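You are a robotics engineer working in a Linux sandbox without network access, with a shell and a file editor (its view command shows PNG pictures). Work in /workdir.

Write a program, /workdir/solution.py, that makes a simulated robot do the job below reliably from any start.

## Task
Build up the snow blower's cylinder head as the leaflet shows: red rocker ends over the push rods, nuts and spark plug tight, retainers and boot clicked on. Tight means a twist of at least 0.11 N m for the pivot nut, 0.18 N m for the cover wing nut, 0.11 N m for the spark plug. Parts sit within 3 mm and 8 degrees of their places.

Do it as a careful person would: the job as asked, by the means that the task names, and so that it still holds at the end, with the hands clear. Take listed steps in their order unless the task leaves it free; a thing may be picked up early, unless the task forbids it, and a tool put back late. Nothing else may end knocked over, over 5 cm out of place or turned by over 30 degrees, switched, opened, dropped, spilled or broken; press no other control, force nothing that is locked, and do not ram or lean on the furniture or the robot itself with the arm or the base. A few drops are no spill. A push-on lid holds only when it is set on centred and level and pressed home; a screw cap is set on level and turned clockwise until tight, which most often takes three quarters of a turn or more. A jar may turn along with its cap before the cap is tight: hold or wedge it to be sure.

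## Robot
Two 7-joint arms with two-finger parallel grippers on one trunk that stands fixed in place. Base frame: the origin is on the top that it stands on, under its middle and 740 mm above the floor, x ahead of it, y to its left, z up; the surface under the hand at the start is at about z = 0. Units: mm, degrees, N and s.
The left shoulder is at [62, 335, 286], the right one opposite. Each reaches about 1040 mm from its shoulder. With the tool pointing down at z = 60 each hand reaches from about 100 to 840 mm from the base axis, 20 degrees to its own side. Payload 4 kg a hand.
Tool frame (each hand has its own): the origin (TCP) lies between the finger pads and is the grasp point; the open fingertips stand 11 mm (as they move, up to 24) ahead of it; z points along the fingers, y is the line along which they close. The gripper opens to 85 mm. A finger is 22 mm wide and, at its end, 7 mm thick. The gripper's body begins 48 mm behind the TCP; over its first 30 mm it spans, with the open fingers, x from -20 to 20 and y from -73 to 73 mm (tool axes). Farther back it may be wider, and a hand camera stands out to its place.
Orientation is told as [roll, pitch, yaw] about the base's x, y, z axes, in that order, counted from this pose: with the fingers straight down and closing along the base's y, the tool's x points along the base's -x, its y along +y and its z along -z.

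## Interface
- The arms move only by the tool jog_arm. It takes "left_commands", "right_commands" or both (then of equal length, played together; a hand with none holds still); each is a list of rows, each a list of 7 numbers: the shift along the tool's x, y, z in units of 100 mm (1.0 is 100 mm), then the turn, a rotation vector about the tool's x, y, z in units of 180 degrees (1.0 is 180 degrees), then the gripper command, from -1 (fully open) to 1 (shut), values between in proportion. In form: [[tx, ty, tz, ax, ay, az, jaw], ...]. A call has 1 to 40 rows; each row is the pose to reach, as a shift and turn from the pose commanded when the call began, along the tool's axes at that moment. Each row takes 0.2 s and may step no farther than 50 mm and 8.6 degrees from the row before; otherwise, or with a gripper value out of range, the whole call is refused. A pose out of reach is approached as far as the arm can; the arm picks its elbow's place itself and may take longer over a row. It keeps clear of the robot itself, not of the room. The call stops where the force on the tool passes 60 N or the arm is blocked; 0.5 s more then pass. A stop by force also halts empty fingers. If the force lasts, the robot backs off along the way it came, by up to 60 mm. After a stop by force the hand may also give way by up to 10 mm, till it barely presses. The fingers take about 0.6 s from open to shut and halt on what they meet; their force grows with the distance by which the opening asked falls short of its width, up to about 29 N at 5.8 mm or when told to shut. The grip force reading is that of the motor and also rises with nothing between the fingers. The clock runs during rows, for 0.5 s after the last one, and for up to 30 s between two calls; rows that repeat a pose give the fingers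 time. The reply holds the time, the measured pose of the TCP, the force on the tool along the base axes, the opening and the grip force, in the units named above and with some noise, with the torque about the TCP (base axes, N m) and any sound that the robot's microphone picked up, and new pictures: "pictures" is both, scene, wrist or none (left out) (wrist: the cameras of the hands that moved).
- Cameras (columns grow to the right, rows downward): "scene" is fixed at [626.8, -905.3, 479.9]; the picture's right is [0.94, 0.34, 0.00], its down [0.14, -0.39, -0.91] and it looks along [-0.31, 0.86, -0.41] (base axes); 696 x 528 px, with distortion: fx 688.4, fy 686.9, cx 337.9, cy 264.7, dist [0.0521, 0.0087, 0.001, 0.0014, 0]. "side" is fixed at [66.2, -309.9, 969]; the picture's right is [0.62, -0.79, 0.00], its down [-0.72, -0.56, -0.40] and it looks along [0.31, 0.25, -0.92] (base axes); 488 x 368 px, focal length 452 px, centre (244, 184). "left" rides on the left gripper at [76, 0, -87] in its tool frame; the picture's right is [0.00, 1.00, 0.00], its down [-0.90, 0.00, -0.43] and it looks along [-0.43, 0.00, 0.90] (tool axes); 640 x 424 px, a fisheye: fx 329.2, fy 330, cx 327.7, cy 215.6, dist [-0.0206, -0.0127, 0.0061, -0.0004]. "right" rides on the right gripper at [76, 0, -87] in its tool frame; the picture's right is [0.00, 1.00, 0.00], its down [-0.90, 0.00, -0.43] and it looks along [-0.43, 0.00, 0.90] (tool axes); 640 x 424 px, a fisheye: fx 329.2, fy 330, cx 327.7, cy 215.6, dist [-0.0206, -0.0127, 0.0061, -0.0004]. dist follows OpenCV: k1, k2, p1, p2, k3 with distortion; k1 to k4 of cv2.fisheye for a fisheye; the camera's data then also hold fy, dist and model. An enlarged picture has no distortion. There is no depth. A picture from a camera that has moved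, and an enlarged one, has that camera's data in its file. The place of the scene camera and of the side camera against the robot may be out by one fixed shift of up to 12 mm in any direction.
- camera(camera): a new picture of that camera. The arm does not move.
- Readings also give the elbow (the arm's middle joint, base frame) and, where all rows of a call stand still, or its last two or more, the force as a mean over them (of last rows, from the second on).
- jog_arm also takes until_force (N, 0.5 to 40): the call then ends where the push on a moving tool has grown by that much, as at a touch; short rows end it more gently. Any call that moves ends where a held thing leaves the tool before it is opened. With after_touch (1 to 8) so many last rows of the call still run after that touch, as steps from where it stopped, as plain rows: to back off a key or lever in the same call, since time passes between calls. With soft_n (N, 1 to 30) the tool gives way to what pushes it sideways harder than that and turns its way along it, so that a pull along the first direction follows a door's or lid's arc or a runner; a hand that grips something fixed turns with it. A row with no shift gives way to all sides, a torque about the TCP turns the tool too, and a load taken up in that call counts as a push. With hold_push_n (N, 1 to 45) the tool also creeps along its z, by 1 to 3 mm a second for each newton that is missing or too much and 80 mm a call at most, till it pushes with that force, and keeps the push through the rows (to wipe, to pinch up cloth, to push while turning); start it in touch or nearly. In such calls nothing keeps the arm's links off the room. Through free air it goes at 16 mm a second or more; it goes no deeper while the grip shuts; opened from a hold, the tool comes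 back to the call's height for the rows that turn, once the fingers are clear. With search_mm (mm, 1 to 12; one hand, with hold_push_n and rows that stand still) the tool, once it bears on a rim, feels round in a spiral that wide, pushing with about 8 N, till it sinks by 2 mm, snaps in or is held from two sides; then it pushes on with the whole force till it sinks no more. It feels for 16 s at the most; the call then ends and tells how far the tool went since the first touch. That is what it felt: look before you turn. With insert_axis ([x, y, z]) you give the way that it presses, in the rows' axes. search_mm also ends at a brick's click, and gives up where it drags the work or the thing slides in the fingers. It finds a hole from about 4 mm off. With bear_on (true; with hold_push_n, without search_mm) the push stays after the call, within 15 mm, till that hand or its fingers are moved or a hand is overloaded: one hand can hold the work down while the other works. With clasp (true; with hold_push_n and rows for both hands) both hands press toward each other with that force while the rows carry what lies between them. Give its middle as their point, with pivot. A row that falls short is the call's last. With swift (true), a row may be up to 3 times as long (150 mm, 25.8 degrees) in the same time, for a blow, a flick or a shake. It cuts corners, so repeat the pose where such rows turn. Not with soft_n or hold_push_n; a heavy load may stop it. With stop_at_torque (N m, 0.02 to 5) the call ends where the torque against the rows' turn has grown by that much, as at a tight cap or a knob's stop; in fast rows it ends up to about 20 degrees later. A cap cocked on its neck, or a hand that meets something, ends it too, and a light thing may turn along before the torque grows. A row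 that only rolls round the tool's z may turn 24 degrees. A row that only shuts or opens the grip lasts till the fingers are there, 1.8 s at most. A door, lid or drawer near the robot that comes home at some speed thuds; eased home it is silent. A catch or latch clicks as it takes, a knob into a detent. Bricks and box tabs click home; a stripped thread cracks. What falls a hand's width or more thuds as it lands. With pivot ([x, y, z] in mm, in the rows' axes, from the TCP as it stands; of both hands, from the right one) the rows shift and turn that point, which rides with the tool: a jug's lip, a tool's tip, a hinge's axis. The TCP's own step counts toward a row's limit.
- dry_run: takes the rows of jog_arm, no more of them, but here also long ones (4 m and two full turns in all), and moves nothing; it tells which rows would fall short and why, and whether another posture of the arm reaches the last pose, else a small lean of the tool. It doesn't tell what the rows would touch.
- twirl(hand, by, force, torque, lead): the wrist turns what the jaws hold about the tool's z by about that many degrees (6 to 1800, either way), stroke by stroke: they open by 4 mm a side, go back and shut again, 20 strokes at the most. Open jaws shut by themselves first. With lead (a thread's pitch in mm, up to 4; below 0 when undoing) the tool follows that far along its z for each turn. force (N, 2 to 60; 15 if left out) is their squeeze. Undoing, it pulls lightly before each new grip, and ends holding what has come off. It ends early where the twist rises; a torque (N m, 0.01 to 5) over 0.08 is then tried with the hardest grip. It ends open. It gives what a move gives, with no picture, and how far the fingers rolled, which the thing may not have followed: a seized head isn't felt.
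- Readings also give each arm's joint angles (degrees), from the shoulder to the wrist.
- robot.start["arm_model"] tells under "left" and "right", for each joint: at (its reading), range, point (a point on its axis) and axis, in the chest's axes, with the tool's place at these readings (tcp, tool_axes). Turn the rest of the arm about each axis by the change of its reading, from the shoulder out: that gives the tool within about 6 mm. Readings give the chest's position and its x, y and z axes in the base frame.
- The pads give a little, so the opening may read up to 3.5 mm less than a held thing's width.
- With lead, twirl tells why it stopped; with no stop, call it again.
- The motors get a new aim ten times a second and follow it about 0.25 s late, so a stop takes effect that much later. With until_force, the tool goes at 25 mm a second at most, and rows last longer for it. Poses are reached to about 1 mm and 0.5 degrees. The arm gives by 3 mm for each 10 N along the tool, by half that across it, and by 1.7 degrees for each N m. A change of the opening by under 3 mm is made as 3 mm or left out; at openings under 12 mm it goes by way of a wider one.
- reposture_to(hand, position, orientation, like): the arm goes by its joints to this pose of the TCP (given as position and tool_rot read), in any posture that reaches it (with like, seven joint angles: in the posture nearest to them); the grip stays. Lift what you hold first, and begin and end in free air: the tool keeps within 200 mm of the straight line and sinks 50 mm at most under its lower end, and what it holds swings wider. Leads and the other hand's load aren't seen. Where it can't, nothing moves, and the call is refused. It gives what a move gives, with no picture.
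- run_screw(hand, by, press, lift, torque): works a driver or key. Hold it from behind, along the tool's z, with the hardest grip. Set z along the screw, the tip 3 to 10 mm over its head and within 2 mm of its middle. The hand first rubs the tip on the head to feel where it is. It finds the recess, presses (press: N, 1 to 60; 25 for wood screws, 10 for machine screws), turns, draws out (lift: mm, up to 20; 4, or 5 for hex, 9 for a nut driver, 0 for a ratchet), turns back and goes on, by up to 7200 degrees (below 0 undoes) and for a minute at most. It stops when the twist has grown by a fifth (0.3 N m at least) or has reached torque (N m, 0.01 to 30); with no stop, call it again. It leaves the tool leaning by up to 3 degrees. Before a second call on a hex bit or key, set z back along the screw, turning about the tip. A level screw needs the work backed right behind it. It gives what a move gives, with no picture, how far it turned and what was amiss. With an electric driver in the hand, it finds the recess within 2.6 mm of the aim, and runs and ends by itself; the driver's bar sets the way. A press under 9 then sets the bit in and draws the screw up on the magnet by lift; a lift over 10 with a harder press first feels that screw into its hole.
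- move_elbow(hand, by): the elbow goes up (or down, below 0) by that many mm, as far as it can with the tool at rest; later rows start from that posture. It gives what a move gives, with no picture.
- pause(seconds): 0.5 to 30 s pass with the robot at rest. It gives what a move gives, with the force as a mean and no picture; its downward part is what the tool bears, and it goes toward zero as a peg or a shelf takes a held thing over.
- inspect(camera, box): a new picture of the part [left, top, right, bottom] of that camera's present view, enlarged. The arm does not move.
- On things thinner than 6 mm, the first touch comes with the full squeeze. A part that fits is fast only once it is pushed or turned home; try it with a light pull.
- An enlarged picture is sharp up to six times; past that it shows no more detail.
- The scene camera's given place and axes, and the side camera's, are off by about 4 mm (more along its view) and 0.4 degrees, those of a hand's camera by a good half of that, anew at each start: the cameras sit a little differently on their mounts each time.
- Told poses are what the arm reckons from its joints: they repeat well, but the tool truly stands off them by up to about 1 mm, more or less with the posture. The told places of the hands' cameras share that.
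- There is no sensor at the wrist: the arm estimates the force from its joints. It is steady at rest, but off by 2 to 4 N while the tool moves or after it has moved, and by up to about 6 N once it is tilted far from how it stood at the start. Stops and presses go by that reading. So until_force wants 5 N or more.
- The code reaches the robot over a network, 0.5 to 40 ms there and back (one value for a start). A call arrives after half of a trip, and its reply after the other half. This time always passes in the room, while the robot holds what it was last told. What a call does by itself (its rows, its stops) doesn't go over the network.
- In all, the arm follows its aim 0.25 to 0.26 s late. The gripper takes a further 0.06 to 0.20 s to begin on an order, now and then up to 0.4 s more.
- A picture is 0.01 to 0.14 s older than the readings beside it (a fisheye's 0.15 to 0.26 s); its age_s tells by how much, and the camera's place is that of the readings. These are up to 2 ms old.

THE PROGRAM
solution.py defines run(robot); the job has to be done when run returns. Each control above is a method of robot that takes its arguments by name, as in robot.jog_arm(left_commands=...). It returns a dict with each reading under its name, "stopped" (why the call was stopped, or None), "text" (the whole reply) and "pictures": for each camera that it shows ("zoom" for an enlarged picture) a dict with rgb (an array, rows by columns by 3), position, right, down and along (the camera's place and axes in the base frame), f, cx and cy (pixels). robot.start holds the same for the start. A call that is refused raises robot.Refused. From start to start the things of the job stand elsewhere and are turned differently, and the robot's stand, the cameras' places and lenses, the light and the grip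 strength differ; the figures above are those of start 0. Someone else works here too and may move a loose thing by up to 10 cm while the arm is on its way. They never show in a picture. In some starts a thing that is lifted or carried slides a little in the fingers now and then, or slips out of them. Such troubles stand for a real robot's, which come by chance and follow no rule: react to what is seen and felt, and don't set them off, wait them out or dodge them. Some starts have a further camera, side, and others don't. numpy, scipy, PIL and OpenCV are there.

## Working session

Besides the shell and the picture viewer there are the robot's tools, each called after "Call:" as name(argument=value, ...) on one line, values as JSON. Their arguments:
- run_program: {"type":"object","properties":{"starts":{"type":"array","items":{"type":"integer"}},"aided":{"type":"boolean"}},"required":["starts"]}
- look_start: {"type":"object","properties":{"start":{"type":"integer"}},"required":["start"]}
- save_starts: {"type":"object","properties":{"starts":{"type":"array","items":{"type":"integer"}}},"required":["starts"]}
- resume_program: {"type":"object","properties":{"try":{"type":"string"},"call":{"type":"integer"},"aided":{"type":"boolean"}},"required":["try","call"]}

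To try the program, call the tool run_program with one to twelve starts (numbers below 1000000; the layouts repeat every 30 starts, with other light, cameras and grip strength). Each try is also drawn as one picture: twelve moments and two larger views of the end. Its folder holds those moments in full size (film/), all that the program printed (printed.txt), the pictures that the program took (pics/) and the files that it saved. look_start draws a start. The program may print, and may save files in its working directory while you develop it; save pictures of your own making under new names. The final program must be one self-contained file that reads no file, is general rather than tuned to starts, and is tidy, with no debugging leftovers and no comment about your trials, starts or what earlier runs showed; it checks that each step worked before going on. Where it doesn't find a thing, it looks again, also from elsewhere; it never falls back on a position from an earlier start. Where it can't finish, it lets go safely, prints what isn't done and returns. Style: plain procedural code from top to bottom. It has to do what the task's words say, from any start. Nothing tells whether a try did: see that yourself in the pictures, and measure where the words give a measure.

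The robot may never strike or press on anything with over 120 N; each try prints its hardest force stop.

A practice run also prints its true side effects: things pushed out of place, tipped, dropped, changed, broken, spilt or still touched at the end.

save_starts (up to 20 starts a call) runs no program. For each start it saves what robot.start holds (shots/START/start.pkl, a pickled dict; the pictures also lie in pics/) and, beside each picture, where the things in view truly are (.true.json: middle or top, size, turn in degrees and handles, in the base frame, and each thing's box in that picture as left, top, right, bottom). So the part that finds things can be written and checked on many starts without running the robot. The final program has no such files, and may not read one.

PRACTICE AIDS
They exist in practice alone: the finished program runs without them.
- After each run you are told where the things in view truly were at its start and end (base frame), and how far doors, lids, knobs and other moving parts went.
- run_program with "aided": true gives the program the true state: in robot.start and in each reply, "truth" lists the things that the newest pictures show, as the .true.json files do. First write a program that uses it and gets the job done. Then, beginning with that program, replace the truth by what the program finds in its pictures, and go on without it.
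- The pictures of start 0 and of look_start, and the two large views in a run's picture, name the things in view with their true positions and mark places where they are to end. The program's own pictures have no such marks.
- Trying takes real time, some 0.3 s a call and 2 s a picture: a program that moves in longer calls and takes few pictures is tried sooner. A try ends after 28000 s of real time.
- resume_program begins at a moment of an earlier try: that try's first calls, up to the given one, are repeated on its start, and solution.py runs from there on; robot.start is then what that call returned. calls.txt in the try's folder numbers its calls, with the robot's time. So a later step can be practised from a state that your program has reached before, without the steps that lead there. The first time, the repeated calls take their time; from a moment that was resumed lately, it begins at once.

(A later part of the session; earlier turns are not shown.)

```bash
cd /workdir && cat src/50_fitting.py src/55_finding.py
```

```text
# --------------------------------------------------------------------------------------
# Fitting a shape's edges to the edges in views
# --------------------------------------------------------------------------------------


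def outline(form, T, view, covers=()):
    """Indices of the shape's edge points that the view shows. Covers are (solids, pose) that may hide them."""
    eye = apply(inv(T), eye_of(view))
    first, second = [((eye - form["points"]) * form[side]).sum(axis=1) > 0 for side in ("n1", "n2")]
    shown = np.flatnonzero((first != second) | (first & form["sharp"]))
    at = pixels(view, apply(T, form["points"][shown]))
    shown = shown[((at > 3) & (at < np.array(view["rgb"].shape[1::-1]) - 4)).all(axis=1)]
    for solids, place in [(form["solids"], T), *covers]:
        to_cover = inv(place)
        shown = shown[~hidden_by(solids, apply(to_cover @ T, form["points"][shown]), apply(to_cover, eye_of(view)))]
    return shown


def edge_evidence(form, T, view, reach, covers=()):
    """For each shown edge point, the strength and offset of the picture's edges across it."""
    shown = outline(form, T, view, covers)
    points = apply(T, form["points"][shown])
    at = pixels(view, points)
    along = unit(pixels(view, points + 0.01 * form["along"][shown] @ T[:3, :3].T) - at)
    across = along[:, ::-1] * (-1, 1)
    steps = np.arange(-reach - 2, reach + 3)
    profile = np.zeros((len(shown), len(steps), 3), np.float32)
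    for aside in (-2, 0, 2) if len(shown) else ():
        probes = (at + aside * along)[:, None] + steps[:, None] * across[:, None]
        profile += cv2.remap(view["smooth"], probes.astype(np.float32), None, cv2.INTER_LINEAR,
                             borderMode=cv2.BORDER_REPLICATE) / 3
    slope = np.linalg.norm(profile[:, 2:] - profile[:, :-2], axis=2) / (profile.mean(axis=(1, 2))[:, None] + 20)
    before, here, after = slope[:, :-2], slope[:, 1:-1], slope[:, 2:]
    return {"points": points, "across": across, "weight": form["weight"][shown], "shown": shown,
            "strength": np.where((here > before) & (here >= after), here ** 2 / (here ** 2 + 0.12 ** 2), 0),
            "offset": steps[2:-2] + np.clip(0.5 * (before - after) / np.minimum(before - 2 * here + after, -1e-9), -0.5, 0.5)}


def edge_motion(view, evidence):
    """How the edge points move across their edges per mm that they move in the camera's axes, and their places."""
    local = apply(inv(view["pose"]), evidence["points"])
    across = evidence["across"]
    return np.c_[across, -(across * local[:, :2]).sum(axis=1) / local[:, 2]] * view["f"] / local[:, 2:], local


def pose_slopes(view, evidence, origin):
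    slopes = edge_motion(view, evidence)[0] @ view["pose"][:3, :3].T
    return np.c_[slopes, np.radians(np.cross(evidence["points"] - origin, slopes))]


def camera_slopes(view, evidence):
    slopes, local = edge_motion(view, evidence)
    return np.c_[-slopes, -np.radians(np.cross(local, slopes))]


def settle(slopes, evidence, reach, firmness, pull):
    """The step that lays the edge points on the picture's edges, with the prior (firmness, pull)."""
    strength, offset, weight = [np.concatenate([e[key] for e in evidence]) for key in ("strength", "offset", "weight")]
    step = np.zeros(slopes.shape[1])
    for width in np.geomspace(reach / 2, max(0.8, reach / 8), 8):
        match = strength * np.exp(-0.5 * ((offset - (slopes @ step)[:, None]) / width) ** 2)
        total = match.sum(axis=1) + 1e-9
        trust = 0.2 * weight * total / (total + 0.25) / width ** 2
        step = np.linalg.solve(slopes.T @ (slopes * trust[:, None]) + firmness,
                               slopes.T @ (trust * (match * offset).sum(axis=1) / total) + firmness @ pull)
    return step


def firmness_of(spread, axes=np.eye(3)):
    """The prior for a pose that may be off by this spread of shift and turn along the axes."""
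    both = np.kron(np.eye(2), axes[:3, :3])
    return both @ np.diag(np.array(spread, float) ** -2) @ both.T


def refine(form, T, views, firmness, reaches=(16, 8, 4), covers=(), guess=None):
    """Moves the pose until the shape's edges lie on the edges in the views."""
    guess = T if guess is None else guess
    for reach in reaches:
        evidence = [edge_evidence(form, T, view, reach, covers) for view in views]
        slopes = np.concatenate([pose_slopes(view, e, T[:3, 3]) for view, e in zip(views, evidence)])
        T = nudged(T, settle(slopes, evidence, reach, firmness, step_between(T, guess)))
    return T


def edge_match(form, T, views, covers=(), width=1.5):
    """The share of the shape's shown edges that the views confirm."""
    confirmed = total = 0
    for view in views:
        e = edge_evidence(form, T, view, int(3 * width), covers)
        confirmed += e["weight"] @ (e["strength"] * np.exp(-0.5 * (e["offset"] / width) ** 2)).max(axis=1)
        total += e["weight"].sum()
    return float(confirmed / (total + 3))


def calibrate(hand, T, views, covers=()):
    """Finds the error of the hand camera's mount from views of the head. Gives the head's pose."""
    guess, slack = T, np.zeros((len(views), 6))
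    firmness = np.diag(np.r_[10, 10, 0.3, 0.06, 0.06, 5, 1.8, 1.8, 3.5, 0.2, 0.2, 0.2,
                             np.tile([0.25] * 3 + [0.04] * 3, len(views))] ** -2)
    for reach in (16, 10, 6, 4, 4):
        posed = [aligned(view, extra) for view, extra in zip(views, slack)]
        evidence = [edge_evidence(SHAPES["head"], T, view, reach, covers) for view in posed]
        rows = []
        for i, (view, e) in enumerate(zip(posed, evidence)):
            own = camera_slopes(view, e)
            rows.append(np.c_[pose_slopes(view, e, T[:3, 3]), own, np.kron(np.eye(len(views))[i], own)])
        step = settle(np.concatenate(rows), evidence, reach, firmness,
                      np.r_[step_between(T, guess), -state["mount"][hand], -slack.ravel()])
        T = nudged(T, step[:6])
        state["mount"][hand] = state["mount"][hand] + step[6:12]
        slack += step[12:].reshape(-1, 6)
    state["slack"] = slack
    return T


# --------------------------------------------------------------------------------------
# Finding parts by their colours and silhouettes
# --------------------------------------------------------------------------------------

WOODEN = ("small board", "large board")


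def soft_step(x):
    return 0.5 + 0.5 * np.tanh(x)


def balanced(view, gain):
    """Brightness, redness and yellowness of each pixel once the camera's colour cast is taken out."""
    red, green, blue = np.log(view["smooth"] * np.float32(gain) + 3).transpose(2, 0, 1)
    return np.exp(green), 100 * (red - green), 100 * (green - blue)


def colour_maps(view):
    """How well each pixel goes with each colour of the parts, from 0 to 1."""
    if "maps" not in view:
        light, redness, yellowness = balanced(view, state["gain"][view["hand"]])
        grey = soft_step((31 - redness - yellowness) / 9)
        gold = soft_step((yellowness - 0.5 * redness - 50) / 8) * soft_step((light - 40) / 12) * soft_step((60 - redness) / 8)
        orange = soft_step((redness - 0.6 * yellowness - 19) / 4) * soft_step((light * np.exp(redness / 100) - 70) / 15)
        foreign = np.maximum(grey, np.maximum(gold, orange))
        view["maps"] = {"dark": np.maximum(grey * soft_step((125 - light) / 35), 0.7 * soft_step((24 - light) / 6)),
                        "steel": (0.5 + 0.5 * grey * np.tanh((light - 50) / 20)) * (1 - gold),
                        "white": np.sqrt(grey) * soft_step((light - 110) / 30), "gold": gold, "orange": orange,
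                        "red": orange * soft_step((redness - yellowness - 45) / 15), "grey": grey,
                        "board": np.maximum(soft_step((redness - 25) / 3) * (1 - orange), 0.5 * orange),
                        "foreign": foreign, "wood": 1 - foreign}
    return view["maps"]


def paint(canvas, points, value):
    if len(points) > 2:
        cv2.fillConvexPoly(canvas, cv2.convexHull(np.int32(np.clip(points, -3e4, 3e4) * 8 + 0.5)), value, shift=3)


def silhouette(view, solids, T, canvas=None):
    canvas = np.zeros(view["rgb"].shape[:2], np.uint8) if canvas is None else canvas
    for body in solids:
        points = apply(T, body["corners"])
        if apply(inv(view["pose"]), points)[:, 2].min() < 20:
            points = apply(T, np.linspace(body["edges"][:, 0], body["edges"][:, 1], 30).reshape(-1, 3))
            points = points[apply(inv(view["pose"]), points)[:, 2] > 20]
        paint(canvas, pixels(view, points), 1)
    return canvas


def unclaimed(view, but=()):
    """The pixels that neither the fingers nor any known thing account for."""
    canvas = silhouette(view, finger_solids(view["gap"], view["gap"]), view["tool"])
    for name, thing in things.items():
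        if name not in but and name not in WOODEN:
            silhouette(view, SHAPES[thing["kind"]]["solids"], thing["pose"], canvas)
    return 1 - cv2.dilate(canvas, np.ones((5, 5), np.uint8)).astype(np.float32)


def sampled(picture, view, points):
    return cv2.remap(picture, pixels(view, points).astype(np.float32), None, cv2.INTER_LINEAR)


def level_grid(centre, radius, step, height=0.0):
    steps = np.arange(-radius, radius + 1, float(step))
    return np.dstack([*np.meshgrid(centre[0] + steps, centre[1] + steps), np.full((len(steps),) * 2, float(height))])


def find_sites(views, masks, centre, radius, colour="foreign", heights=(5, 17)):
    """Places round the centre where something unknown lies, as (middle, half width)."""
    ground = level_grid(centre, radius, 2)
    found = np.zeros(ground.shape[:2], bool)
    for height in heights:
        seen = sum(sampled(mask, view, ground + Z * height) for view, mask in zip(views, masks))
        coloured = sum(sampled(colour_maps(view)[colour] * mask, view, ground + Z * height) for view, mask in zip(views, masks))
        found |= coloured > 0.55 * seen + 0.15
    on_leaflet = apply(inv(things["leaflet"]["pose"]), ground)
    found &= (on_leaflet[..., 1] < -6) | (np.abs(on_leaflet[..., 0]) > 240)
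    found = cv2.morphologyEx(found.astype(np.uint8), cv2.MORPH_CLOSE, np.ones((3, 3), np.uint8))
    stats = cv2.connectedComponentsWithStats(found)[2][1:]
    return [(ground[y, x] + (w - 1, h - 1, 12), float(max(w, h)))
            for x, y, w, h, area in sorted(stats, key=lambda row: -row[4]) if area >= 22 and max(w, h) < 110]


def attitudes(kind):
    """The ways in which a part of this kind may be turned."""
    ups, yaw_step, yaw_span = RESTS[kind]
    round_part = kind in ("spring", "retainer", "nut", "rod", "boot", "plug")
    return np.array([turn(Z * yaw) @ turn_between(unit(up), Z) for up in ups
                     for yaw in range(0, 1 if round_part and abs(up[2]) > 0.99 else yaw_span, yaw_step)])


def leaning(tilts, azimuths=(0,)):
    return [turn(Z * azimuth) @ turn(Y * tilt) @ Z for tilt in tilts for azimuth in (azimuths if tilt % 180 else (0,))]


RESTS = {"spring": (leaning((0, 30, 60, 90)), 20, 360), "retainer": (leaning((0, 25, 45, 65, 90)), 20, 360),
         "nut": (leaning((0, 30, 60, 90)), 20, 360), "rod": (leaning((0, 78, 90)), 6, 360),
         "boot": (leaning((0, 70, 90, 110, 180)), 12, 360), "plug": (leaning((0, 64, 77, 90, 103, 116)), 10, 360),
         "rocker": ([turn(Y * roll) @ turn(X * pitch) @ Z for roll in (0, 90, 180, 270) for pitch in (-16, 0, 16)]
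                    + leaning((35,), (0, 180)), 10, 360),
         "wing nut": (leaning((0, 25, 50, 80, 110, 145, 180), range(0, 180, 45)), 20, 360),
         "cover": (leaning((0,)), 6, 180)}


def silhouette_search(kind, site, views, masks, levels=(0, 6, 12)):
    """The poses at the site at which the part's silhouette goes best with the views, with their scores."""
    form, turns, (middle, extent) = SHAPES[kind], attitudes(kind), site
    scale = max(1.2, form["radius"] / 18)
    half, spread = int(form["radius"] / scale) + 4, max(8.0, extent - form["radius"] / 2)
    colours = sorted({body["colour"] for body in form["solids"]})
    lifts = -(form["corners"] @ turns[:, 2].T).min(axis=0)
    steps = np.arange(-spread, spread + 0.1, max(scale, spread / 14))
    grid = np.stack(np.meshgrid(steps, steps, np.array(levels, float)), axis=-1).reshape(-1, 3)
    places = middle * (1, 1, 0) + grid + lifts[:, None, None] * Z
    centre = places.mean(axis=(0, 1))
    total = np.zeros(places.shape[:2])
    for view, mask in zip(views, masks):
        sight = unit(centre - eye_of(view))
        axes = turn_between(Z, sight)[:, :2]
        distance = norm(centre - eye_of(view))

        def flattened(points):
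            return points @ axes / scale / (1 + points @ sight / distance)[..., None]

        offsets = flattened(places - centre)
        wide = int(np.abs(offsets).max()) + 1
        lattice = np.arange(-wide - half, wide + half + 1) * scale
        plane = centre + np.dstack(np.meshgrid(lattice, lattice)) @ axes.T
        crop = np.stack([sampled((2 * colour_maps(view)[colour] - 1) * mask, view, plane) for colour in colours + ["wood"]])
        patches = np.lib.stride_tricks.sliding_window_view(crop, (len(crop), 2 * half + 1, 2 * half + 1))
        templates = np.zeros((len(turns), *patches.shape[-3:]), np.float32)
        for template, R in zip(templates, turns):
            labels = np.zeros(template.shape[1:], np.uint8)
            for body in sorted(form["solids"], key=lambda body: -body["middle"] @ R.T @ sight):
                paint(labels, 0.94 * flattened(body["corners"] @ R.T) + half, 1 + colours.index(body["colour"]))
            template[:-1] = (labels == np.arange(1, len(crop))[:, None, None]) * (0.6 / np.count_nonzero(labels))
            rim = (cv2.dilate(labels, np.ones((5, 5), np.uint8)) > 0) & (labels == 0)
            template[-1] = rim * (0.4 / rim.sum())
        scores = templates.reshape(len(turns), -1) @ patches.reshape((2 * wide + 1) ** 2, -1).T
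        total += np.take_along_axis(scores, (np.round(offsets) + wide).astype(int) @ (1, 2 * wide + 1), axis=1) / len(views)
    return [(total[i].max(), pose(turns[i], places[i, total[i].argmax()])) for i in np.argsort(-total.max(axis=1))]


def silhouette_match(kind, T, views, masks):
    """How well the colours in and round the part's silhouette go with it, from -1 to 1."""
    sums, weights = np.zeros(2), np.zeros(2)
    for view, mask in zip(views, masks):
        maps = colour_maps(view)
        solids = sorted(SHAPES[kind]["solids"], key=lambda body: -norm(apply(T, body["middle"]) - eye_of(view)))
        labels = np.zeros(mask.shape, np.uint8)
        for i, body in enumerate(solids):
            paint(labels, pixels(view, apply(T, body["corners"])), i + 1)
        per_mm = view["f"] / norm(T[:3, 3] - eye_of(view))
        rim = (cv2.dilate(labels, np.ones((int(3 * per_mm) * 2 + 1,) * 2, np.uint8)) > 0) & (labels == 0)
        for part, region, colour in [(0, labels == i + 1, body["colour"]) for i, body in enumerate(solids)] + [(1, rim, "wood")]:
            sums[part] += (2 * maps[colour][region] - 1) @ mask[region] / per_mm ** 2
            weights[part] += (0.15 + 0.85 * mask[region]).sum() / per_mm ** 2
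    return float(sums / (weights + 5) @ (0.6, 0.4))


def same_attitude(kind, A, B):
    if kind in ("rocker", "wing nut", "cover"):
        twins = (B,) if kind == "rocker" else (B, B @ upright(0, 0, 0, 180))
        return min(norm(step_between(A, twin)[3:]) for twin in twins) < 24
    apart = angle(A[:3, 2], B[:3, 2])
    return (apart if kind in ("boot", "plug") else min(apart, 180 - apart)) < 24


def bulky(but=()):
    return [(SHAPES[thing["kind"]]["solids"], thing["pose"]) for name, thing in things.items()
            if name not in but and thing["kind"] in ("head", "cover", "trunk", "leaflet")]


def lowest(kind, T):
    return float(apply(T, SHAPES[kind]["corners"])[:, 2].min())


def laid_flat(kind, T):
    """The nearest pose in which the part rests flat on the bench or a board, if there is one close by."""
    up = T[2, :3]
    rests = {"rocker": (Z, X, -X), "plug": (Z,), "wing nut": (Z, -Z), "cover": (Z,)}.get(kind, (Z, -Z, unit(up * (1, 1, 0))))
    rest = max(rests, key=lambda rest: rest @ up)
    if angle(rest, up) > 16:
        return None
    flat = pose(T[:3, :3] @ turn_between(rest, up), T[:3, 3])
    level = min((0, 11.8), key=lambda level: abs(level - lowest(kind, flat)))
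    return shifted(flat, Z * (level - lowest(kind, flat))) if abs(level - lowest(kind, flat)) < 6.5 else None


def fitted(kind, T, views, masks, covers):
    """The pose refined on the edges, and how sure it is that the part lies there, from about 0 to 1."""
    form = SHAPES[kind]
    per_mm = min(view["f"] / norm(T[:3, 3] - eye_of(view)) for view in views)
    reaches = [max(3, int(mm * per_mm)) for mm in ((12, 6, 3, 2) if kind == "cover" else (4, 2, 0.8))]
    poses = [(0, refine(form, T, views, firmness_of((4, 4, 4, 12, 12, 12)), reaches, covers))]
    for flat in filter(lambda flat: flat is not None, (laid_flat(kind, T), laid_flat(kind, poses[0][1]))):
        poses.append((0.05, refine(form, flat, views, firmness_of((4, 4, 0.4, 0.1, 0.1, 12)), reaches, covers)))
    return max([(0.5 * silhouette_match(kind, T, views, masks) + 0.6 * edge_match(form, T, views, covers, max(1.0, 0.25 * per_mm))
                 + bonus + 0.05 * min(0.0, lowest(kind, T) + 1.5), T) for bonus, T in poses], key=lambda fit: fit[0])


def showing(point, views, masks, share=0.5):
    """The views in which nothing known hides the point, and their masks."""
    clear = [i for i, (view, mask) in enumerate(zip(views, masks)) if sampled(mask, view, point + PROBES[None]).mean() > share]
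    return [views[i] for i in clear], [masks[i] for i in clear]


def identify(site, kinds, views, masks, but=(), tries=4):
    """For each likely kind, the best fit at the site as (sureness, kind, pose)."""
    views, masks = showing(site[0], views, masks)
    ranked = {kind: silhouette_search(kind, site, views, masks) for kind in kinds
              if views and SHAPES[kind]["radius"] < 2.3 * site[1] + 8}
    least = max([0.1] + [poses[0][0] - 0.25 for poses in ranked.values()])
    results = []
    for kind, poses in ranked.items():
        starts = []
        for score, T in poses:
            if score > least and len(starts) < tries and not any(same_attitude(kind, T, start) for start in starts):
                starts.append(T)
        starts += [T for score, T in poses if score > least and T[2, 2] > 0.999 and not any(T is start for start in starts)][:1]
        if kind == "plug":
            starts = [T @ upright(0, 0, 0, spin) for T in starts[:2] for spin in (0, 20, 40)]
        if kind in ("nut", "boot"):
            starts += [T @ pose(turn(X * 180)) for T in starts]
        fits = [fitted(kind, T, views, masks, bulky(but)) for T in starts]
        if fits:
            sureness, T = max(fits, key=lambda fit: fit[0])
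            results.append((sureness, kind, T))
    return sorted(results, key=lambda result: -result[0])
```

```bash
cd /workdir && cat src/57_survey.py src/60_planning.py
```

```text
# --------------------------------------------------------------------------------------
# Locating the head, the boards and the leaflet
# --------------------------------------------------------------------------------------

BENCH_COLOUR, DECK_COLOUR = np.array([177.0, 150.0, 110.6]), np.array([155.0, 155.0, 155.0])
LEVEL = (4, 4, 1.0, 0.1, 0.1, 3)    # how far the pose of a thing that stands flat on the bench may be off


def colour_gain(views, grid, colour):
    """The factors that give the surface under this grid its known colour."""
    seen = np.concatenate([sampled(view["smooth"], view, grid).reshape(-1, 3) for view in views])
    return colour / np.median(seen[(seen.max(axis=1) < 245) & (seen.max(axis=1) > 5)], axis=0)


def find_rectangle(views, colour, size, grid, allowed, yaws=range(0, 180, 3)):
    """The pose on the grid at which a rectangle of this colour stands out best from what is round it."""
    masks = [unclaimed(view, [name for name in things if things[name]["kind"] not in ("trunk", "arm base")]) for view in views]
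    seen = sum(sampled(mask, view, grid) for view, mask in zip(views, masks))
    picture = sum(sampled((2 * colour_maps(view)[colour] - 1) * mask, view, grid) for view, mask in zip(views, masks))
    picture /= np.maximum(seen, 1)
    step = grid[0, 1, 0] - grid[0, 0, 0]
    offsets = level_grid((0, 0), step * int((norm(size) / 2 + 25) / step), step)
    best = (-np.inf, None)
    for yaw in yaws:
        beyond = (np.abs(offsets @ turn(Z * yaw))[..., :2] - np.array(size) / 2).max(axis=2)
        within, round_it = (beyond < 0) & (beyond > -35), (beyond > 0) & (beyond < 18)
        kernel = np.float32(within / within.sum() - round_it / round_it.sum())
        scores = np.where(allowed, cv2.filter2D(picture, -1, kernel, borderType=cv2.BORDER_CONSTANT), -np.inf)
        if scores.max() > best[0]:
            best = (scores.max(), upright(*grid.reshape(-1, 3)[scores.argmax(), :2], 0, yaw))
    return best[1]


def fit_level(kind, starts, views, covers=()):
    """The best fit of a thing that stands on the bench, from these starting poses, as (edge match, pose)."""
    poses = [refine(SHAPES[kind], T, views, firmness_of((12, 12, 1, 0.1, 0.1, 6)), (14, 8, 4, 3), covers) for T in starts]
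    return max([(edge_match(SHAPES[kind], T, views, covers), T) for T in poses], key=lambda fit: fit[0])


def find_head(views, centre, radius):
    grid = level_grid(centre, radius + 130, 4, DECK)
    T = find_rectangle(views, "grey", (168, 118), grid, np.linalg.norm(grid[..., :2] - centre[:2], axis=2) < radius)
    return fit_level("head", [T, T @ upright(0, 0, 0, 180)], views)


def find_furnishings(views):
    """Locates the head, the boards to its left and right and the leaflet behind them. Tells whether all were seen."""
    state["gain"] = {views[0]["hand"]: colour_gain(views, level_grid((330, -120), 230, 8), BENCH_COLOUR)}
    head_match, head = find_head(views, np.array([330.0, -170.0, 0]), 330)
    grid = level_grid(head[:3, 3], 540, 4, 12)
    away = grid - head[:3, 3]
    beside = (np.linalg.norm(away, axis=2) > 150) & (np.linalg.norm(away, axis=2) < 390)
    boards = [find_rectangle(views, "board", size, grid, beside & (side * away @ unit([-0.4, 1, 0]) > 110))
              for size, side in (((200, 170), 1), ((220, 170), -1))]
    row = np.degrees(np.arctan2(*(boards[1] - boards[0])[1::-1, 3]))
    matches = [head_match]
    for name, T in zip(WOODEN, boards):
        match, T = fit_level(name, [T @ upright(0, 0, 0, 90 * round(wrap(row - yaw_of(T)) / 90))], views,
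                             [(SHAPES["head"]["solids"], head)])
        things[name] = {"kind": name, "pose": T}
        matches.append(match)
    things["head"] = {"kind": "head", "pose": head}
    state["bench"] = bench = upright(*things["small board"]["pose"][:2, 3], 0, yaw_of(things["small board"]["pose"]))
    grid = level_grid(apply(bench, (380, 190, 0)), 400, 4)
    T = find_rectangle(views, "foreign", (430, 40), grid, np.abs(apply(inv(bench), grid)[..., :2] - (380, 175)).max(axis=2) < 70,
                       yaw_of(bench) + np.arange(-20, 21, 2))
    match, T = fit_level("leaflet", [T @ pose(None, (x, -20, 0)) for x in (-20, 0, 20)], views)
    things["leaflet"] = {"kind": "leaflet", "pose": T}
    log("furnishings", np.round(matches + [match], 2))
    return min(matches) > 0.2


def move_head(T):
    for thing in things.values():
        if "seat" in thing:
            thing["pose"] = T @ inv(things["head"]["pose"]) @ thing["pose"]
    things["head"]["pose"] = T


def calibrate_on_head(hand):
    """Finds the colour cast and the mounting error of this hand's camera from views of the head."""
    activate(hand)
    middle = things["head"]["pose"][:3, 3]
    views = look_at(hand, middle + 60 * Z, 115, 280, 4, ["head"])
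    if not views:
        state["gain"][hand] = state["gain"][other(hand)]
        return
    state["gain"][hand] = colour_gain(views, level_grid(middle, 45, 3, DECK), DECK_COLOUR)
    match, T = find_head(views, middle, 110)
    T = calibrate(hand, T, views)
    log("calibrated", hand, len(views), round(match, 2), state["mount"][hand], step_between(things["head"]["pose"], T), fit=("head", T, [aligned(view) for view in views], ()))
    if match < 0.25:
        raise Trouble("the cylinder head was not found again from close by")
    move_head(T)


def survey_bench():
    """Finds the furnishings from high over the bench and sets up both hand cameras."""
    for x, aside, z in ((330, 0, 490), (280, 70, 520), (370, 120, 500)):
        lookout = pose(turn(Z * 215) @ turn(Y * -6) @ DOWN, (x, min(-250, tool_pose("left")[1, 3] - 300) - aside, z))
        follow("right", sweep("right", tool_pose("right"), lookout) + [lookout] * 2)
        if find_furnishings([snap("right", np.array([*p, 0.0]), 420) for p in ((230, 50), (380, -190), (500, -420))]):
            break
    else:
        raise Trouble("the cylinder head and the parts boards were not found")
    park("right")
    behind = apply(inv(state["bench"]), tool_pose("left")[:3, 3])[1]
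    glide("left", shifted(tool_pose("left"), -state["bench"][:3, 1] * max(0, behind - 120)))
    for hand in HANDS:
        calibrate_on_head(hand)


# --------------------------------------------------------------------------------------
# Keeping track of the loose parts
# --------------------------------------------------------------------------------------

COUNTS = {"spring": 2, "retainer": 2, "rod": 2, "rocker": 2, "nut": 2, "plug": 1, "cover": 1, "wing nut": 1, "boot": 1}
SURE = 0.58     # from this sureness on, a fit is taken to be a part


def loose_parts(kinds=tuple(COUNTS)):
    return [name for name, thing in things.items() if thing["kind"] in kinds and "seat" not in thing]


def missing_kinds():
    kinds = [thing["kind"] for thing in things.values()]
    return [kind for kind in COUNTS if kinds.count(kind) < COUNTS[kind]]


def add_part(kind, T):
    """Notes a part that was missing, unless it would lie in another one."""
    if kind not in missing_kinds() or any(norm(things[name]["pose"][:3, 3] - T[:3, 3]) < 9 for name in loose_parts()):
        return False
    name = next(name for name in (kind + " 1", kind + " 2") if name not in things)
    things[name] = {"kind": kind, "pose": T, "failed": []}
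    if kind not in missing_kinds():
        state["lost"].pop(kind, None)
    log("found", name, T[:3, 3], T[:3, 2])
    return True


def forget(name, last_seen):
    log("forget", name, last_seen)
    state["lost"][things.pop(name)["kind"]] = last_seen * (1, 1, 0)


def forget_vanished(views):
    for name in loose_parts():
        kind, T = things[name]["kind"], things[name]["pose"]
        clear, masks = showing(T[:3, 3], views, [unclaimed(view, [name]) for view in views], 0.99)
        if clear and kind != "rod" and fitted(kind, T, clear, masks, bulky([name]))[0] < 0.42:
            forget(name, T[:3, 3])


def note_rods_in_holders(views):
    for x in (-80, 80) if "rod" in missing_kinds() else ():
        T = things["small board"]["pose"] @ pose(None, (x, 60, 45))
        covers = bulky() + [(SHAPES["small board"]["solids"], things["small board"]["pose"])]
        T = refine(SHAPES["rod"], T, views, firmness_of((1.5, 1.5, 0.4, 1, 1, 1)), (5, 3), covers)
        log("rod in holder", round(edge_match(SHAPES["rod"], T, views, covers), 2))
        if edge_match(SHAPES["rod"], T, views, covers) > 0.35:
            add_part("rod", T)


def note_parts(views, centre, radius):
    """Brings what is known about the loose parts round the centre up to date."""
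    forget_vanished(views)
    note_rods_in_holders(views)
    masks = [unclaimed(view) for view in views]
    for middle, extent in find_sites(views, masks, centre, radius + 40, "orange", (45,)) if "cover" in missing_kinds() else ():
        for sureness, kind, T in identify((middle + 30 * Z, extent), ["cover"], views, masks):
            if sureness > SURE - 0.08:
                add_part(kind, T)
    tried = []
    while True:
        masks = [unclaimed(view) for view in views]
        fits = []
        for site in find_sites(views, masks, centre, radius):
            if site[1] < 70 and not any(norm(site[0] - middle) < 2.5 and abs(site[1] - extent) < 2.5 for middle, extent in tried):
                kinds = [kind for kind in missing_kinds() if kind != "cover"]
                found = [(sureness + 0.25 * min(1, SHAPES[kind]["radius"] / site[1]), kind, T)
                         for sureness, kind, T in identify(site, kinds, views, masks, tries=2) if sureness > SURE]
                log("site", site[0][:2], site[1], [(round(fit[0], 2), fit[1]) for fit in found])
                if found:
                    fits.append(max(found, key=lambda fit: fit[0]))
                else:
                    tried.append(site)
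        if not [add_part(kind, T) for _, kind, T in sorted(fits, key=lambda fit: -fit[0])].count(True):
            return


def search_round(hand, centre, radius, count=2):
    """Looks for parts round the centre, from other sides than before."""
    earlier = state.setdefault("searched from", {}).setdefault((*np.round(centre[:2] / 60), radius), [])
    views = look_at(hand, centre + 10 * Z, radius + 25, 150 + 1.5 * radius, count, loose_parts(["cover"]), earlier)
    earlier += [eye_of(view) for view in views]
    for board in WOODEN:
        if views and norm(things[board]["pose"][:3, 3] - centre) < 120:
            match, T = fit_level(board, [things[board]["pose"]], views, bulky())
            log("board", round(match, 2), step_between(things[board]["pose"], T), fit=(board, T, views, bulky()))
            if match > 0.3:
                things[board]["pose"] = T
    if views:
        note_parts(views, centre, radius)


def hand_for(point):
    """The hand that has the best view of the point, the one at work if it will do."""
    def sides(hand):
        return sum(reach_margin(hand, rolled(hand, point + 110 * Z + 45 * turn(Z * yaw) @ X, -Z, 0)) > 6
                   for yaw in range(0, 360, 45))

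    hand = state["hand"]
    return hand if sides(hand) >= min(6, sides(other(hand))) else other(hand)


def search_for(kinds):
    """Looks over the bench, ever wider and with both hands, until no part of these kinds is missing."""
    zones = [(things[name]["pose"][:3, 3], 190) for name in (*WOODEN, "head")]
    outskirts = [(apply(state["bench"], (x, y, 0)), 190) for x, y in ((240, -200), (520, -170), (0, -200), (650, 30),
                                                                      (-170, 30), (40, 170))]
    clues = [(state["lost"][kind], 130) for kind in kinds if kind in state["lost"]]
    for hand, places in (("right", clues + zones + clues + zones[:2]), ("left", clues + zones[::2]), ("right", outskirts + zones)):
        for centre, radius in places:
            if not set(kinds) & set(missing_kinds()):
                return
            activate(hand_for(centre) if radius < 190 else hand)
            search_round(state["hand"], centre, radius)


# --------------------------------------------------------------------------------------
# Planning a move: a grasp, and where the part goes with it (to its seat, or down again on the bench)
# --------------------------------------------------------------------------------------

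ROUND = ("spring", "retainer", "rod", "nut", "plug", "boot")
REVERSIBLE = ("spring", "retainer", "rod", "nut")

# Where the pads may bear: the closing axis (None: any across z), the width, the two ends of the
# line of contact, and whether the part can be fitted in that grip.
GRIPS = {
    "spring": [(None, 20, -10 * Z, 10 * Z, True), (Z, 22, -8 * X, 8 * X, False), (Z, 22, -8 * Y, 8 * Y, False)],
    "retainer": [(None, 22, -3.5 * Z, 3.5 * Z, True), (Z, 8, -9 * X, 9 * X, False), (Z, 8, -9 * Y, 9 * Y, False)],
    "rod": [(None, 6, 12 * Z, 31 * Z, True), (None, 6, -12 * Z, -31 * Z, True)],
    "rocker": [(X, 12, (0, 19, -2.5), (0, 35, -2.5), True), (X, 10, (0, -19, -3.5), (0, -35, -4.5), True),
               (X, 13.7, (0, -11, -1), (0, 11, -1), False), (Z, 11, (0, -11, -1), (0, 11, -1), False),
               (Y, 72, (-4.5, 0, -4.2), (4.5, 0, -4.2), False)],
    "nut": [(None, 16.6, -6 * Z, 6 * Z, True), (Z, 13, -7 * X, 7 * X, False), (Z, 13, -7 * Y, 7 * Y, False)],
    "plug": [(None, 12, -3 * Z, 20 * Z, True)],
    "cover": [(None, 29.6, 28 * Z, 39 * Z, True)],
    "wing nut": [(Y, 16, -8.5 * Z, 0.5 * Z, True), (X, 37.4, 1 * Z, 8 * Z, True)],
    "boot": [(None, 20, -8 * Z, 16 * Z, True)],
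}
LEAN = {"retainer": 35, "nut": 24, "spring": 14, "rocker": 20, "wing nut": 10}   # a part rights itself from this lean
FIT_TILT = {"rod": 50}     # how far the tool may stand off the part's axis while the part is fitted
PAD_PLACES = np.array([(across, depth) for across in (0, -4, 4, -8, 8) for depth in (-6, -3, -1.5, 0, 1.5, 3, 5, 8)])
KNOWN_GRASPS = {}


def closing_axes(axis, P):
    """The directions in the part's frame along which the fingers might close."""
    if axis is not None:
        return [axis, -axis]
    level = np.cross(P[2, :3], Z)
    level = unit(level) if norm(level) > 0.15 else X
    return [turn(Z * azimuth) @ level for azimuth in range(0, 360, 15)]


def grasps(kind, P):
    """Grasps of a part at the pose P, the firmest first. Their pose is the tool's, in the part's frame."""
    key = (kind, *P[2].round(3))
    if key not in KNOWN_GRASPS:
        KNOWN_GRASPS[key] = sorted(list_grasps(kind, P), key=lambda grasp: -grasp["merit"])
    return KNOWN_GRASPS[key]


def list_grasps(kind, P):
    found = []
    for axis, width, one_end, other_end, fits in GRIPS[kind]:
        line = np.linspace(one_end, other_end, 21)
        tips = np.array([(x, y * (width / 2 + 13), fingertip(width)) for x in (-11, 11) for y in (-1, 1)])
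        for y in closing_axes(axis, P):
            if abs(y @ P[2, :3]) > 0.72:
                continue
            down = -Z if abs(y[2]) < 0.5 else unit(y * (y @ P[2, :3]) - P[2, :3])
            for swing in np.arange(-180, 180, 7.5):
                z = turn(y * swing) @ down
                tilt = angle(z, -P[2, :3])
                if tilt > 57:
                    continue
                R = np.column_stack([np.cross(y, z), y, z])
                middles = np.c_[PAD_PLACES[:, 0], 0 * PAD_PLACES[:, 0], fingertip(width) - PAD_PLACES[:, 1]]
                on_pad = middles[:, None] + (line - line[10]) @ R
                covered = ((np.abs(on_pad[..., 0]) < 10.5) & (on_pad[..., 2] < fingertip(width) - 0.8)).mean(axis=1)
                length = covered * norm(line[-1] - line[0])
                origins = line[10] - middles @ R.T
                low = apply(P, origins)[:, 2] + (tips @ R.T @ P[2, :3]).min()
                family = (width, *line[10], *np.round(R, 2).ravel())
                for i in np.flatnonzero((length > 3.9) & (low > 0.9)):
                    merit = (min(length[i], 11) * 0.5 + 2 * covered[i] - 0.2 * abs(PAD_PLACES[i, 0]) - (tilt / 30) ** 2
                             - 4 * abs(y @ P[2, :3]) - 0.05 * abs(PAD_PLACES[i, 1] - 3))
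                    found.append({"pose": pose(R, origins[i]), "width": width, "fits": fits, "merit": merit,
                                  "family": family, "off axis": angle(z, -Z)})
    return found


def access(hand, T, width, cloud, sideways=True):
    """How the hand gets to the pose T from above: the room there, the fingers' opening and the poses on the way down."""
    near = cloud[np.linalg.norm(cloud - T[:3, 3], axis=1) < 125]
    room, opening = max([(min(finger_clearance(T, width, opening, near), 4) + 0.1 * (opening - width), opening)
                         for opening in (min(OPEN, width + 12), width + 7)])
    room -= 0.1 * (opening - width)
    if room < 0.8 or palm_clearance(T, cloud) < 6:
        return None
    for back in (0, 50, 110) if sideways and T[2, 2] > -0.98 else (0,):
        raised = shifted(T, Z * 12)
        turn_up = shifted(raised, -T[:3, 2] * back)
        way = straight(T, raised, 6) + straight(raised, turn_up, 17)
        way += straight(turn_up, shifted(turn_up, Z * max(20, CRUISE - turn_up[2, 3])), 20)
        if all(finger_clearance(A, width, opening, cloud) > min(room - 0.3, 3) and palm_clearance(A, cloud) > 6
               and reach_margin(hand, A) > -2 for A in way):
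            return {"room": room, "opening": opening,
                    "way": [shifted(turn_up, Z * max(0, 33 - back)), raised, T]}
    return None


def within_reach(hand, T):
    return reach_margin(hand, T) > 3 and arm_clearance(hand, T) > 0


def seat_for(hand, name, grasp, seats):
    """The best way to bring the part to one of its seats in this grasp."""
    kind = things[name]["kind"]
    flip = pose(turn(X * 180)) if kind in REVERSIBLE and grasp["pose"][2, 2] > 0 else np.eye(4)
    if not grasp["fits"] or angle((flip @ grasp["pose"])[:3, 2], -Z) > FIT_TILT.get(kind, 0) + 0.5:
        return None
    cloud = obstacles([name], seats[0][:3, 3], 260)
    options = []
    for seat in seats:
        T = seat @ flip @ grasp["pose"]
        if within_reach(hand, T) and finger_clearance(T, grasp["width"], grasp["width"] + 7, cloud) > 0.8:
            options.append((min(finger_clearance(T, grasp["width"], grasp["width"] + 12, cloud), 5)
                            + min(reach_margin(hand, T), 25) / 8 - abs(roll_of(hand, T)) / 90, seat @ flip, T))
    for _, seat, T in sorted(options, key=lambda option: -option[0]):
        entry = access(hand, T, grasp["width"], cloud, sideways=False)
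        if entry:
            return {**entry, "pose": seat, "seated": True}
    return None


def free_spots(name):
    """Open, level places on the bench or the boards where the part can be set down, the best first."""
    grid = apply(state["bench"], [(x, y, 0) for x in range(-130, 620, 20) for y in range(-190, 130, 20)])
    cloud = obstacles([name])
    level, room = np.zeros(len(grid)), cKDTree(cloud[cloud[:, 2] > 14, :2]).query(grid[:, :2])[0]
    for board in WOODEN:
        beyond = np.abs(apply(inv(things[board]["pose"]), grid)[:, :2]) - SHAPES[board]["corners"][:, :2].max(axis=0)
        level[beyond.max(axis=1) < 0] = 11.8
        room = np.minimum(room, np.where(beyond.max(axis=1) < 0, -2.2 * beyond.max(axis=1), beyond.max(axis=1) + 5))
    low_parts = [thing["pose"][:2, 3] for other_name, thing in things.items() if other_name != name]
    room = np.minimum(room, cKDTree(low_parts).query(grid[:, :2])[0] - 10)
    grid[:, 2] = level
    tall = cKDTree(cloud[cloud[:, 2] > 85, :2]).query(grid[:, :2])[0]
    merit = (np.minimum(room, 65) + np.minimum(tall, 170) / 4
             - np.linalg.norm(grid - things[name]["pose"][:3, 3], axis=1) / 15)
    spots = []
    for i in np.argsort(-merit):
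        if room[i] > max(34, SHAPES[things[name]["kind"]]["radius"] + 8) and all(norm(grid[i] - spot) > 70 for spot in spots):
            spots.append(grid[i])
    return spots[:7]


def rests_for(kind, grasp, upright_only):
    """Poses over the origin in which the part can be let go from this grasp, each with the pose it then settles in."""
    y, z = grasp["pose"][:3, 1], grasp["pose"][:3, 2]
    ups = [Z, -Z] if kind in REVERSIBLE else [Z]
    if not upright_only:
        ups += {"rocker": [X, -X], "wing nut": [Y, -Y], "cover": []}.get(
            kind, [unit(-z * (1, 1, 0))] if abs(z[2]) < 0.99 else [])
    rests = []
    for up in ups:
        if kind == "rod" and abs(up[2]) > 0.5 or angle(up, -z) > 57 + LEAN.get(kind, 0):
            continue
        lean = min(LEAN.get(kind, 0), max(0, angle(up, -z) - 30))
        held, settled = [pose(turn_between(u, Z)) for u in (turn(unit(np.cross(up, -z)) * lean) @ up, up)]
        held, settled = [shifted(P, -Z * lowest(kind, P)) for P in (held, settled)]
        low = apply(held @ grasp["pose"], finger_hull(grasp["width"], grasp["width"] + 7)["corners"])[:, 2].min()
        if 1.3 - low < (2.5 if kind in LEAN else 0.3):
            rests.append((shifted(held, Z * max(0, 1.3 - low)), settled))
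    return rests


def rest_for(hand, name, grasp, seats, moves, memo):
    """A way to set the part down from this grasp, so that this many more moves bring it to its seat."""
    kind = things[name]["kind"]
    for held, settled in rests_for(kind, grasp, moves == 1 and kind != "rod"):
        for number, spot in enumerate(memo["spots"]):
            places = [upright(*spot, yaw) for yaw in range(0, 360, 20)]
            places = [place for place in places if within_reach(hand, place @ held @ grasp["pose"])]
            for place in sorted(places, key=lambda place: -min(reach_margin(hand, place @ held @ grasp["pose"]), 25)
                                + abs(roll_of(hand, place @ held @ grasp["pose"])) / 10):
                P = place @ settled
                key = (number, moves, *np.round(P[:3, 2] * 2), *np.round(P[:3, 1] * 2 * (kind not in ROUND)))
                entry = memo.get(key, True) and access(hand, place @ held @ grasp["pose"], grasp["width"],
                                                       obstacles([name], spot))
                if entry and key not in memo:
                    memo[key] = any(move_by(either, name, P, seats, moves, memo, 1) for either in (hand, other(hand)))
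                if entry and memo[key]:
                    return {**entry, "pose": place @ held, "settled": P, "seated": False}
    return None


def move_by(hand, name, P, seats, moves, memo, choices=6):
    """The first of this many moves that bring the part from the pose P to its seat."""
    kind = things[name]["kind"]
    cloud = obstacles([name], P[:3, 3])
    own = SHAPES[kind]["cloud"]
    best, tried = None, {}
    for grasp in grasps(kind, P):
        G, width = grasp["pose"], grasp["width"]
        if best and (grasp["merit"] + 3.3 < best["merit"] or choices == 0):
            break
        off_axis = min(grasp["off axis"], 180 - grasp["off axis"]) if kind in REVERSIBLE else grasp["off axis"]
        if moves == 1 and (not grasp["fits"] or off_axis > FIT_TILT.get(kind, 0) + 0.5) or tried.get(grasp["family"], 0) > 3:
            continue
        if moves > 1 and not rests_for(kind, grasp, moves == 2 and kind != "rod"):
            continue
        if any(norm(step_between(P @ G, T)[:3]) < 12 and norm(step_between(P @ G, T)[3:]) < 20 for T in things[name]["failed"]):
            continue
        if grasp["family"] not in tried:
            tried[grasp["family"]] = 0 if within_reach(hand, P @ G) and palm_clearance(P @ G, cloud) > 0 else 9
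        if tried[grasp["family"]] == 9 or best and grasp["merit"] + 3.3 - abs(roll_of(hand, P @ G)) / 150 < best["merit"]:
            continue
        pick = access(hand, P @ G, width, cloud)
        if not pick or hull_distance(finger_hull(pick["opening"], pick["opening"]), apply(inv(G), own)) < 1.5:
            continue
        merit = grasp["merit"] + min(pick["room"], 3.5) - abs(roll_of(hand, P @ G)) / 150
        if best and merit <= best["merit"]:
            continue
        place = seat_for(hand, name, grasp, seats) if moves == 1 else rest_for(hand, name, grasp, seats, moves - 1, memo)
        tried[grasp["family"]] += 1
        if place:
            best, choices = {"hand": hand, "grasp": grasp, "pick": pick, "place": place, "merit": merit, "moves": moves}, choices - 1
    return best


def plan_move(name, seats, hands):
    memo = {"spots": free_spots(name)}
    for moves in (1, 2, 3):
        for hand in hands:
            plan = move_by(hand, name, things[name]["pose"], seats, moves, memo)
            if plan:
                return plan
    return None
```

```bash
cd /workdir && cat src/70_handling.py; cat src/79_run.py
```

```text
# --------------------------------------------------------------------------------------
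# Looking closely, picking up and setting down
# --------------------------------------------------------------------------------------


def fingers_in(view):
    return [(finger_solids(view["gap"], view["gap"]), view["tool"])]


def neighbours(name):
    """The solids that may hide some of this part."""
    middle = things[name]["pose"][:3, 3]
    return [(SHAPES[thing["kind"]]["solids"], thing["pose"]) for other_name, thing in things.items()
            if other_name != name and norm(thing["pose"][:3, 3] - middle) < SHAPES[thing["kind"]]["radius"] + 120]


def close_fit(kind, starts, views, firmness, covers, reach=3.0):
    """The best fit on the edges of close views, as (edge match, pose). The first start is the likeliest."""
    per_mm = min(view["f"] / norm(starts[0][:3, 3] - eye_of(view)) for view in views)
    poses = [refine(SHAPES[kind], T, views, firmness, [int(mm * per_mm) + 2 for mm in (reach, reach / 2, 0.6)], covers)
             for T in starts]
    fits = [(edge_match(SHAPES[kind], T, views, covers, max(1.0, 0.2 * per_mm)), T) for T in poses]
    return max(fits, key=lambda fit: fit[0] + 0.08 * (fit is fits[0]))


def examine(name):
    """Looks at a loose part from close by and renews its pose."""
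    thing = things[name]
    kind, size, middle = thing["kind"], SHAPES[thing["kind"]]["radius"], thing["pose"][:3, 3]
    views = []
    for hand in (hand_for(middle), other(hand_for(middle))):
        if len(views) < 2:
            activate(hand)
            views += look_at(hand, middle, max(35, 1.2 * size + 8), 180 + size, 2, [name], thing.setdefault("seen from", []))
    thing["seen from"] = [eye_of(view) for view in views] if thing["failed"] else []
    masks = [unclaimed(view, [name]) for view in views]
    if kind == "rod" and views:
        sureness, T = fitted(kind, thing["pose"], views, masks, neighbours(name))
    else:
        fits = identify((middle, size / 2 + 8), [kind], views, masks, [name])
        sureness, _, T = fits[0] if fits else (0, None, None)
    log("examine", name, round(sureness, 2), T is None or (T[:3, 3], T[:3, 2]), fit=T is not None and (kind, T, views, ()))
    if sureness < 0.5:
        forget(name, middle)
        raise Trouble("the %s is not where it was seen" % kind)
    thing["pose"] = T


def held_pose(hand):
    return tool_pose(hand) @ state["grip"]


def look_in_hand(hand):
    """Renews the held part's pose in the hand, where it may have slid or swung."""
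    kind = things[state["held"][hand]]["kind"]
    if finger_gap(hand) < 2.5:
        raise Trouble("the %s slipped out of the fingers" % kind)
    view = snap(hand, held_pose(hand)[:3, 3], SHAPES[kind]["radius"] + 14)
    pads = pose(None, (0, 0, fingertip(finger_gap(hand)) - 5))
    starts = [view["tool"] @ pads @ pose(turn(Y * swing), (x, 0, z)) @ inv(pads) @ state["grip"]
              for swing in (0, -12, 12) for x, z in ((0, 0), (0, 4), (0, 8), (-4, 2), (4, 2))]
    match, T = close_fit(kind, starts, [view], firmness_of((1.5, 0.5, 1.5, 1, 4, 2), view["tool"]), fingers_in(view))
    log("in hand", round(match, 2), step_between(state["grip"], inv(view["tool"]) @ T), fit=(kind, T, [view], fingers_in(view)))
    state["grip"] = inv(view["tool"]) @ T


def pick_up(name, plan):
    hand, thing, grasp = plan["hand"], things[name], plan["grasp"]
    kind, planned = thing["kind"], thing["pose"]
    activate(hand)
    travel(hand, plan["pick"]["way"][0], opening=plan["pick"]["opening"])
    view = snap(hand, planned[:3, 3], SHAPES[kind]["radius"] + 12)
    covers = fingers_in(view) + neighbours(name)
    match, T = close_fit(kind, [planned], [view], firmness_of((1.5, 1.5, 0.4, 0.5, 0.5, 1)), covers, 2)
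    log("standoff", round(match, 2), step_between(planned, T), fit=(kind, T, [view], covers))
    thing["failed"].append(plan["pick"]["way"][-1])
    if match < 0.2:
        raise Trouble("the %s is not seen under the hand" % kind)
    thing["pose"] = T
    top, raised, goal = [shifted(A, T[:3, 3] - planned[:3, 3]) for A in plan["pick"]["way"]]
    glide(hand, raised, 15)
    glide(hand, goal, 6, 1, until_force=9)
    if norm(tool_pose(hand)[:3, 3] - goal[:3, 3]) < 2.5:
        state["grip"] = inv(tool_pose(hand)) @ T
        state["grip"][1, 3] *= kind not in ROUND
        set_opening(hand, 0)
        log("gap", finger_gap(hand), grasp["width"])
        if -(9 if kind == "boot" else 4) < finger_gap(hand) - grasp["width"] < 2:
            state["held"][hand] = name
            thing["failed"] = []
        else:
            set_opening(hand, plan["pick"]["opening"])
    lifted = follow(hand, straight(tool_pose(hand), raised, 6) + straight(raised, top, 15))
    if not lifted or not state["held"][hand]:
        raise Trouble("the %s was not picked up" % kind)


def hang(hand):
    """How far the held part may reach below the fingers."""
    form = SHAPES[things[state["held"][hand]]["kind"]]
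    return float(max(0, np.linalg.norm(apply(state["grip"], form["corners"]), axis=1).max() - 15))


def rise(hand, by):
    here = tool_pose(hand)
    clear = shifted(here, Z * min(by, 12))
    return follow(hand, straight(here, clear, 6) + straight(clear, shifted(here, Z * by), 25))


def let_go(hand, opening):
    things[state["held"][hand]]["pose"] = held_pose(hand)
    set_opening(hand, opening)
    state["held"][hand] = None


def set_down(hand, place):
    name, goal = state["held"][hand], place["way"][-1]
    kind = things[name]["kind"]
    travel(hand, shifted(goal, Z * 40), hang(hand))
    look_in_hand(hand)
    lean = turn_between((goal @ state["grip"])[:3, 2], place["pose"][:3, 2])
    if 4 < norm(rotvec_of(lean)) < 30 and within_reach(hand, pose(lean @ goal[:3, :3], goal[:3, 3])):
        goal = pose(lean @ goal[:3, :3], goal[:3, 3])
    fingers = apply(goal, finger_hull(finger_gap(hand), place["opening"])["corners"])[:, 2].min()
    goal = shifted(goal, Z * max(lowest(kind, place["pose"]) - lowest(kind, goal @ state["grip"]),
                                 lowest(kind, place["settled"]) + 1.2 - fingers))
    glide(hand, shifted(goal, Z * 6), 15)
    glide(hand, shifted(goal, -Z * 0.5), 2.5, 1, until_force=6)
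    let_go(hand, place["opening"])
    things[name]["pose"] = pose(place["settled"], (*things[name]["pose"][:2, 3], place["settled"][2, 3]))
    rise(hand, 50)


def put_aside(hand):
    """Sets the held part down on an open spot, leaning as it does now."""
    name = state["held"][hand]
    for spot in free_spots(name):
        for yaw in sorted(range(-180, 180, 20), key=abs):
            T = pose(turn(Z * yaw) @ tool_pose(hand)[:3, :3])
            P = T @ state["grip"]
            fingers = apply(T, finger_hull(finger_gap(hand), finger_gap(hand) + 12)["corners"])[:, 2].min()
            T = shifted(T, spot - P[:3, 3] * (1, 1, 0) + Z * max(-lowest(things[name]["kind"], P), 1.3 - fingers))
            entry = within_reach(hand, T) and access(hand, T, finger_gap(hand) + 5, obstacles([name], spot), False)
            if entry:
                P = T @ state["grip"]
                return set_down(hand, {**entry, "pose": P, "settled": shifted(P, Z * (spot[2] - lowest(things[name]["kind"], P)))})
    raise Trouble("there is no room to set the %s down" % things[name]["kind"])


def run(robot):
    begin(robot)
    done = 0
    try:
        survey_bench()
        search_for(list(COUNTS))
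        for kind, place in STEPS:
            trouble = do_step(kind, place)
            if trouble:
                raise Trouble(trouble)
            done += 1
    except (Trouble, robot.Refused) as error:
        print("Not finished: %s. Still to be fitted: %s." % (error, ", ".join(kind for kind, _ in STEPS[done:])))
    try:
        leave()
    except (Trouble, robot.Refused) as error:
        print("The hand could not be drawn back: %s." % error)
    if done == len(STEPS):
        print("The cylinder head is built up.")
```

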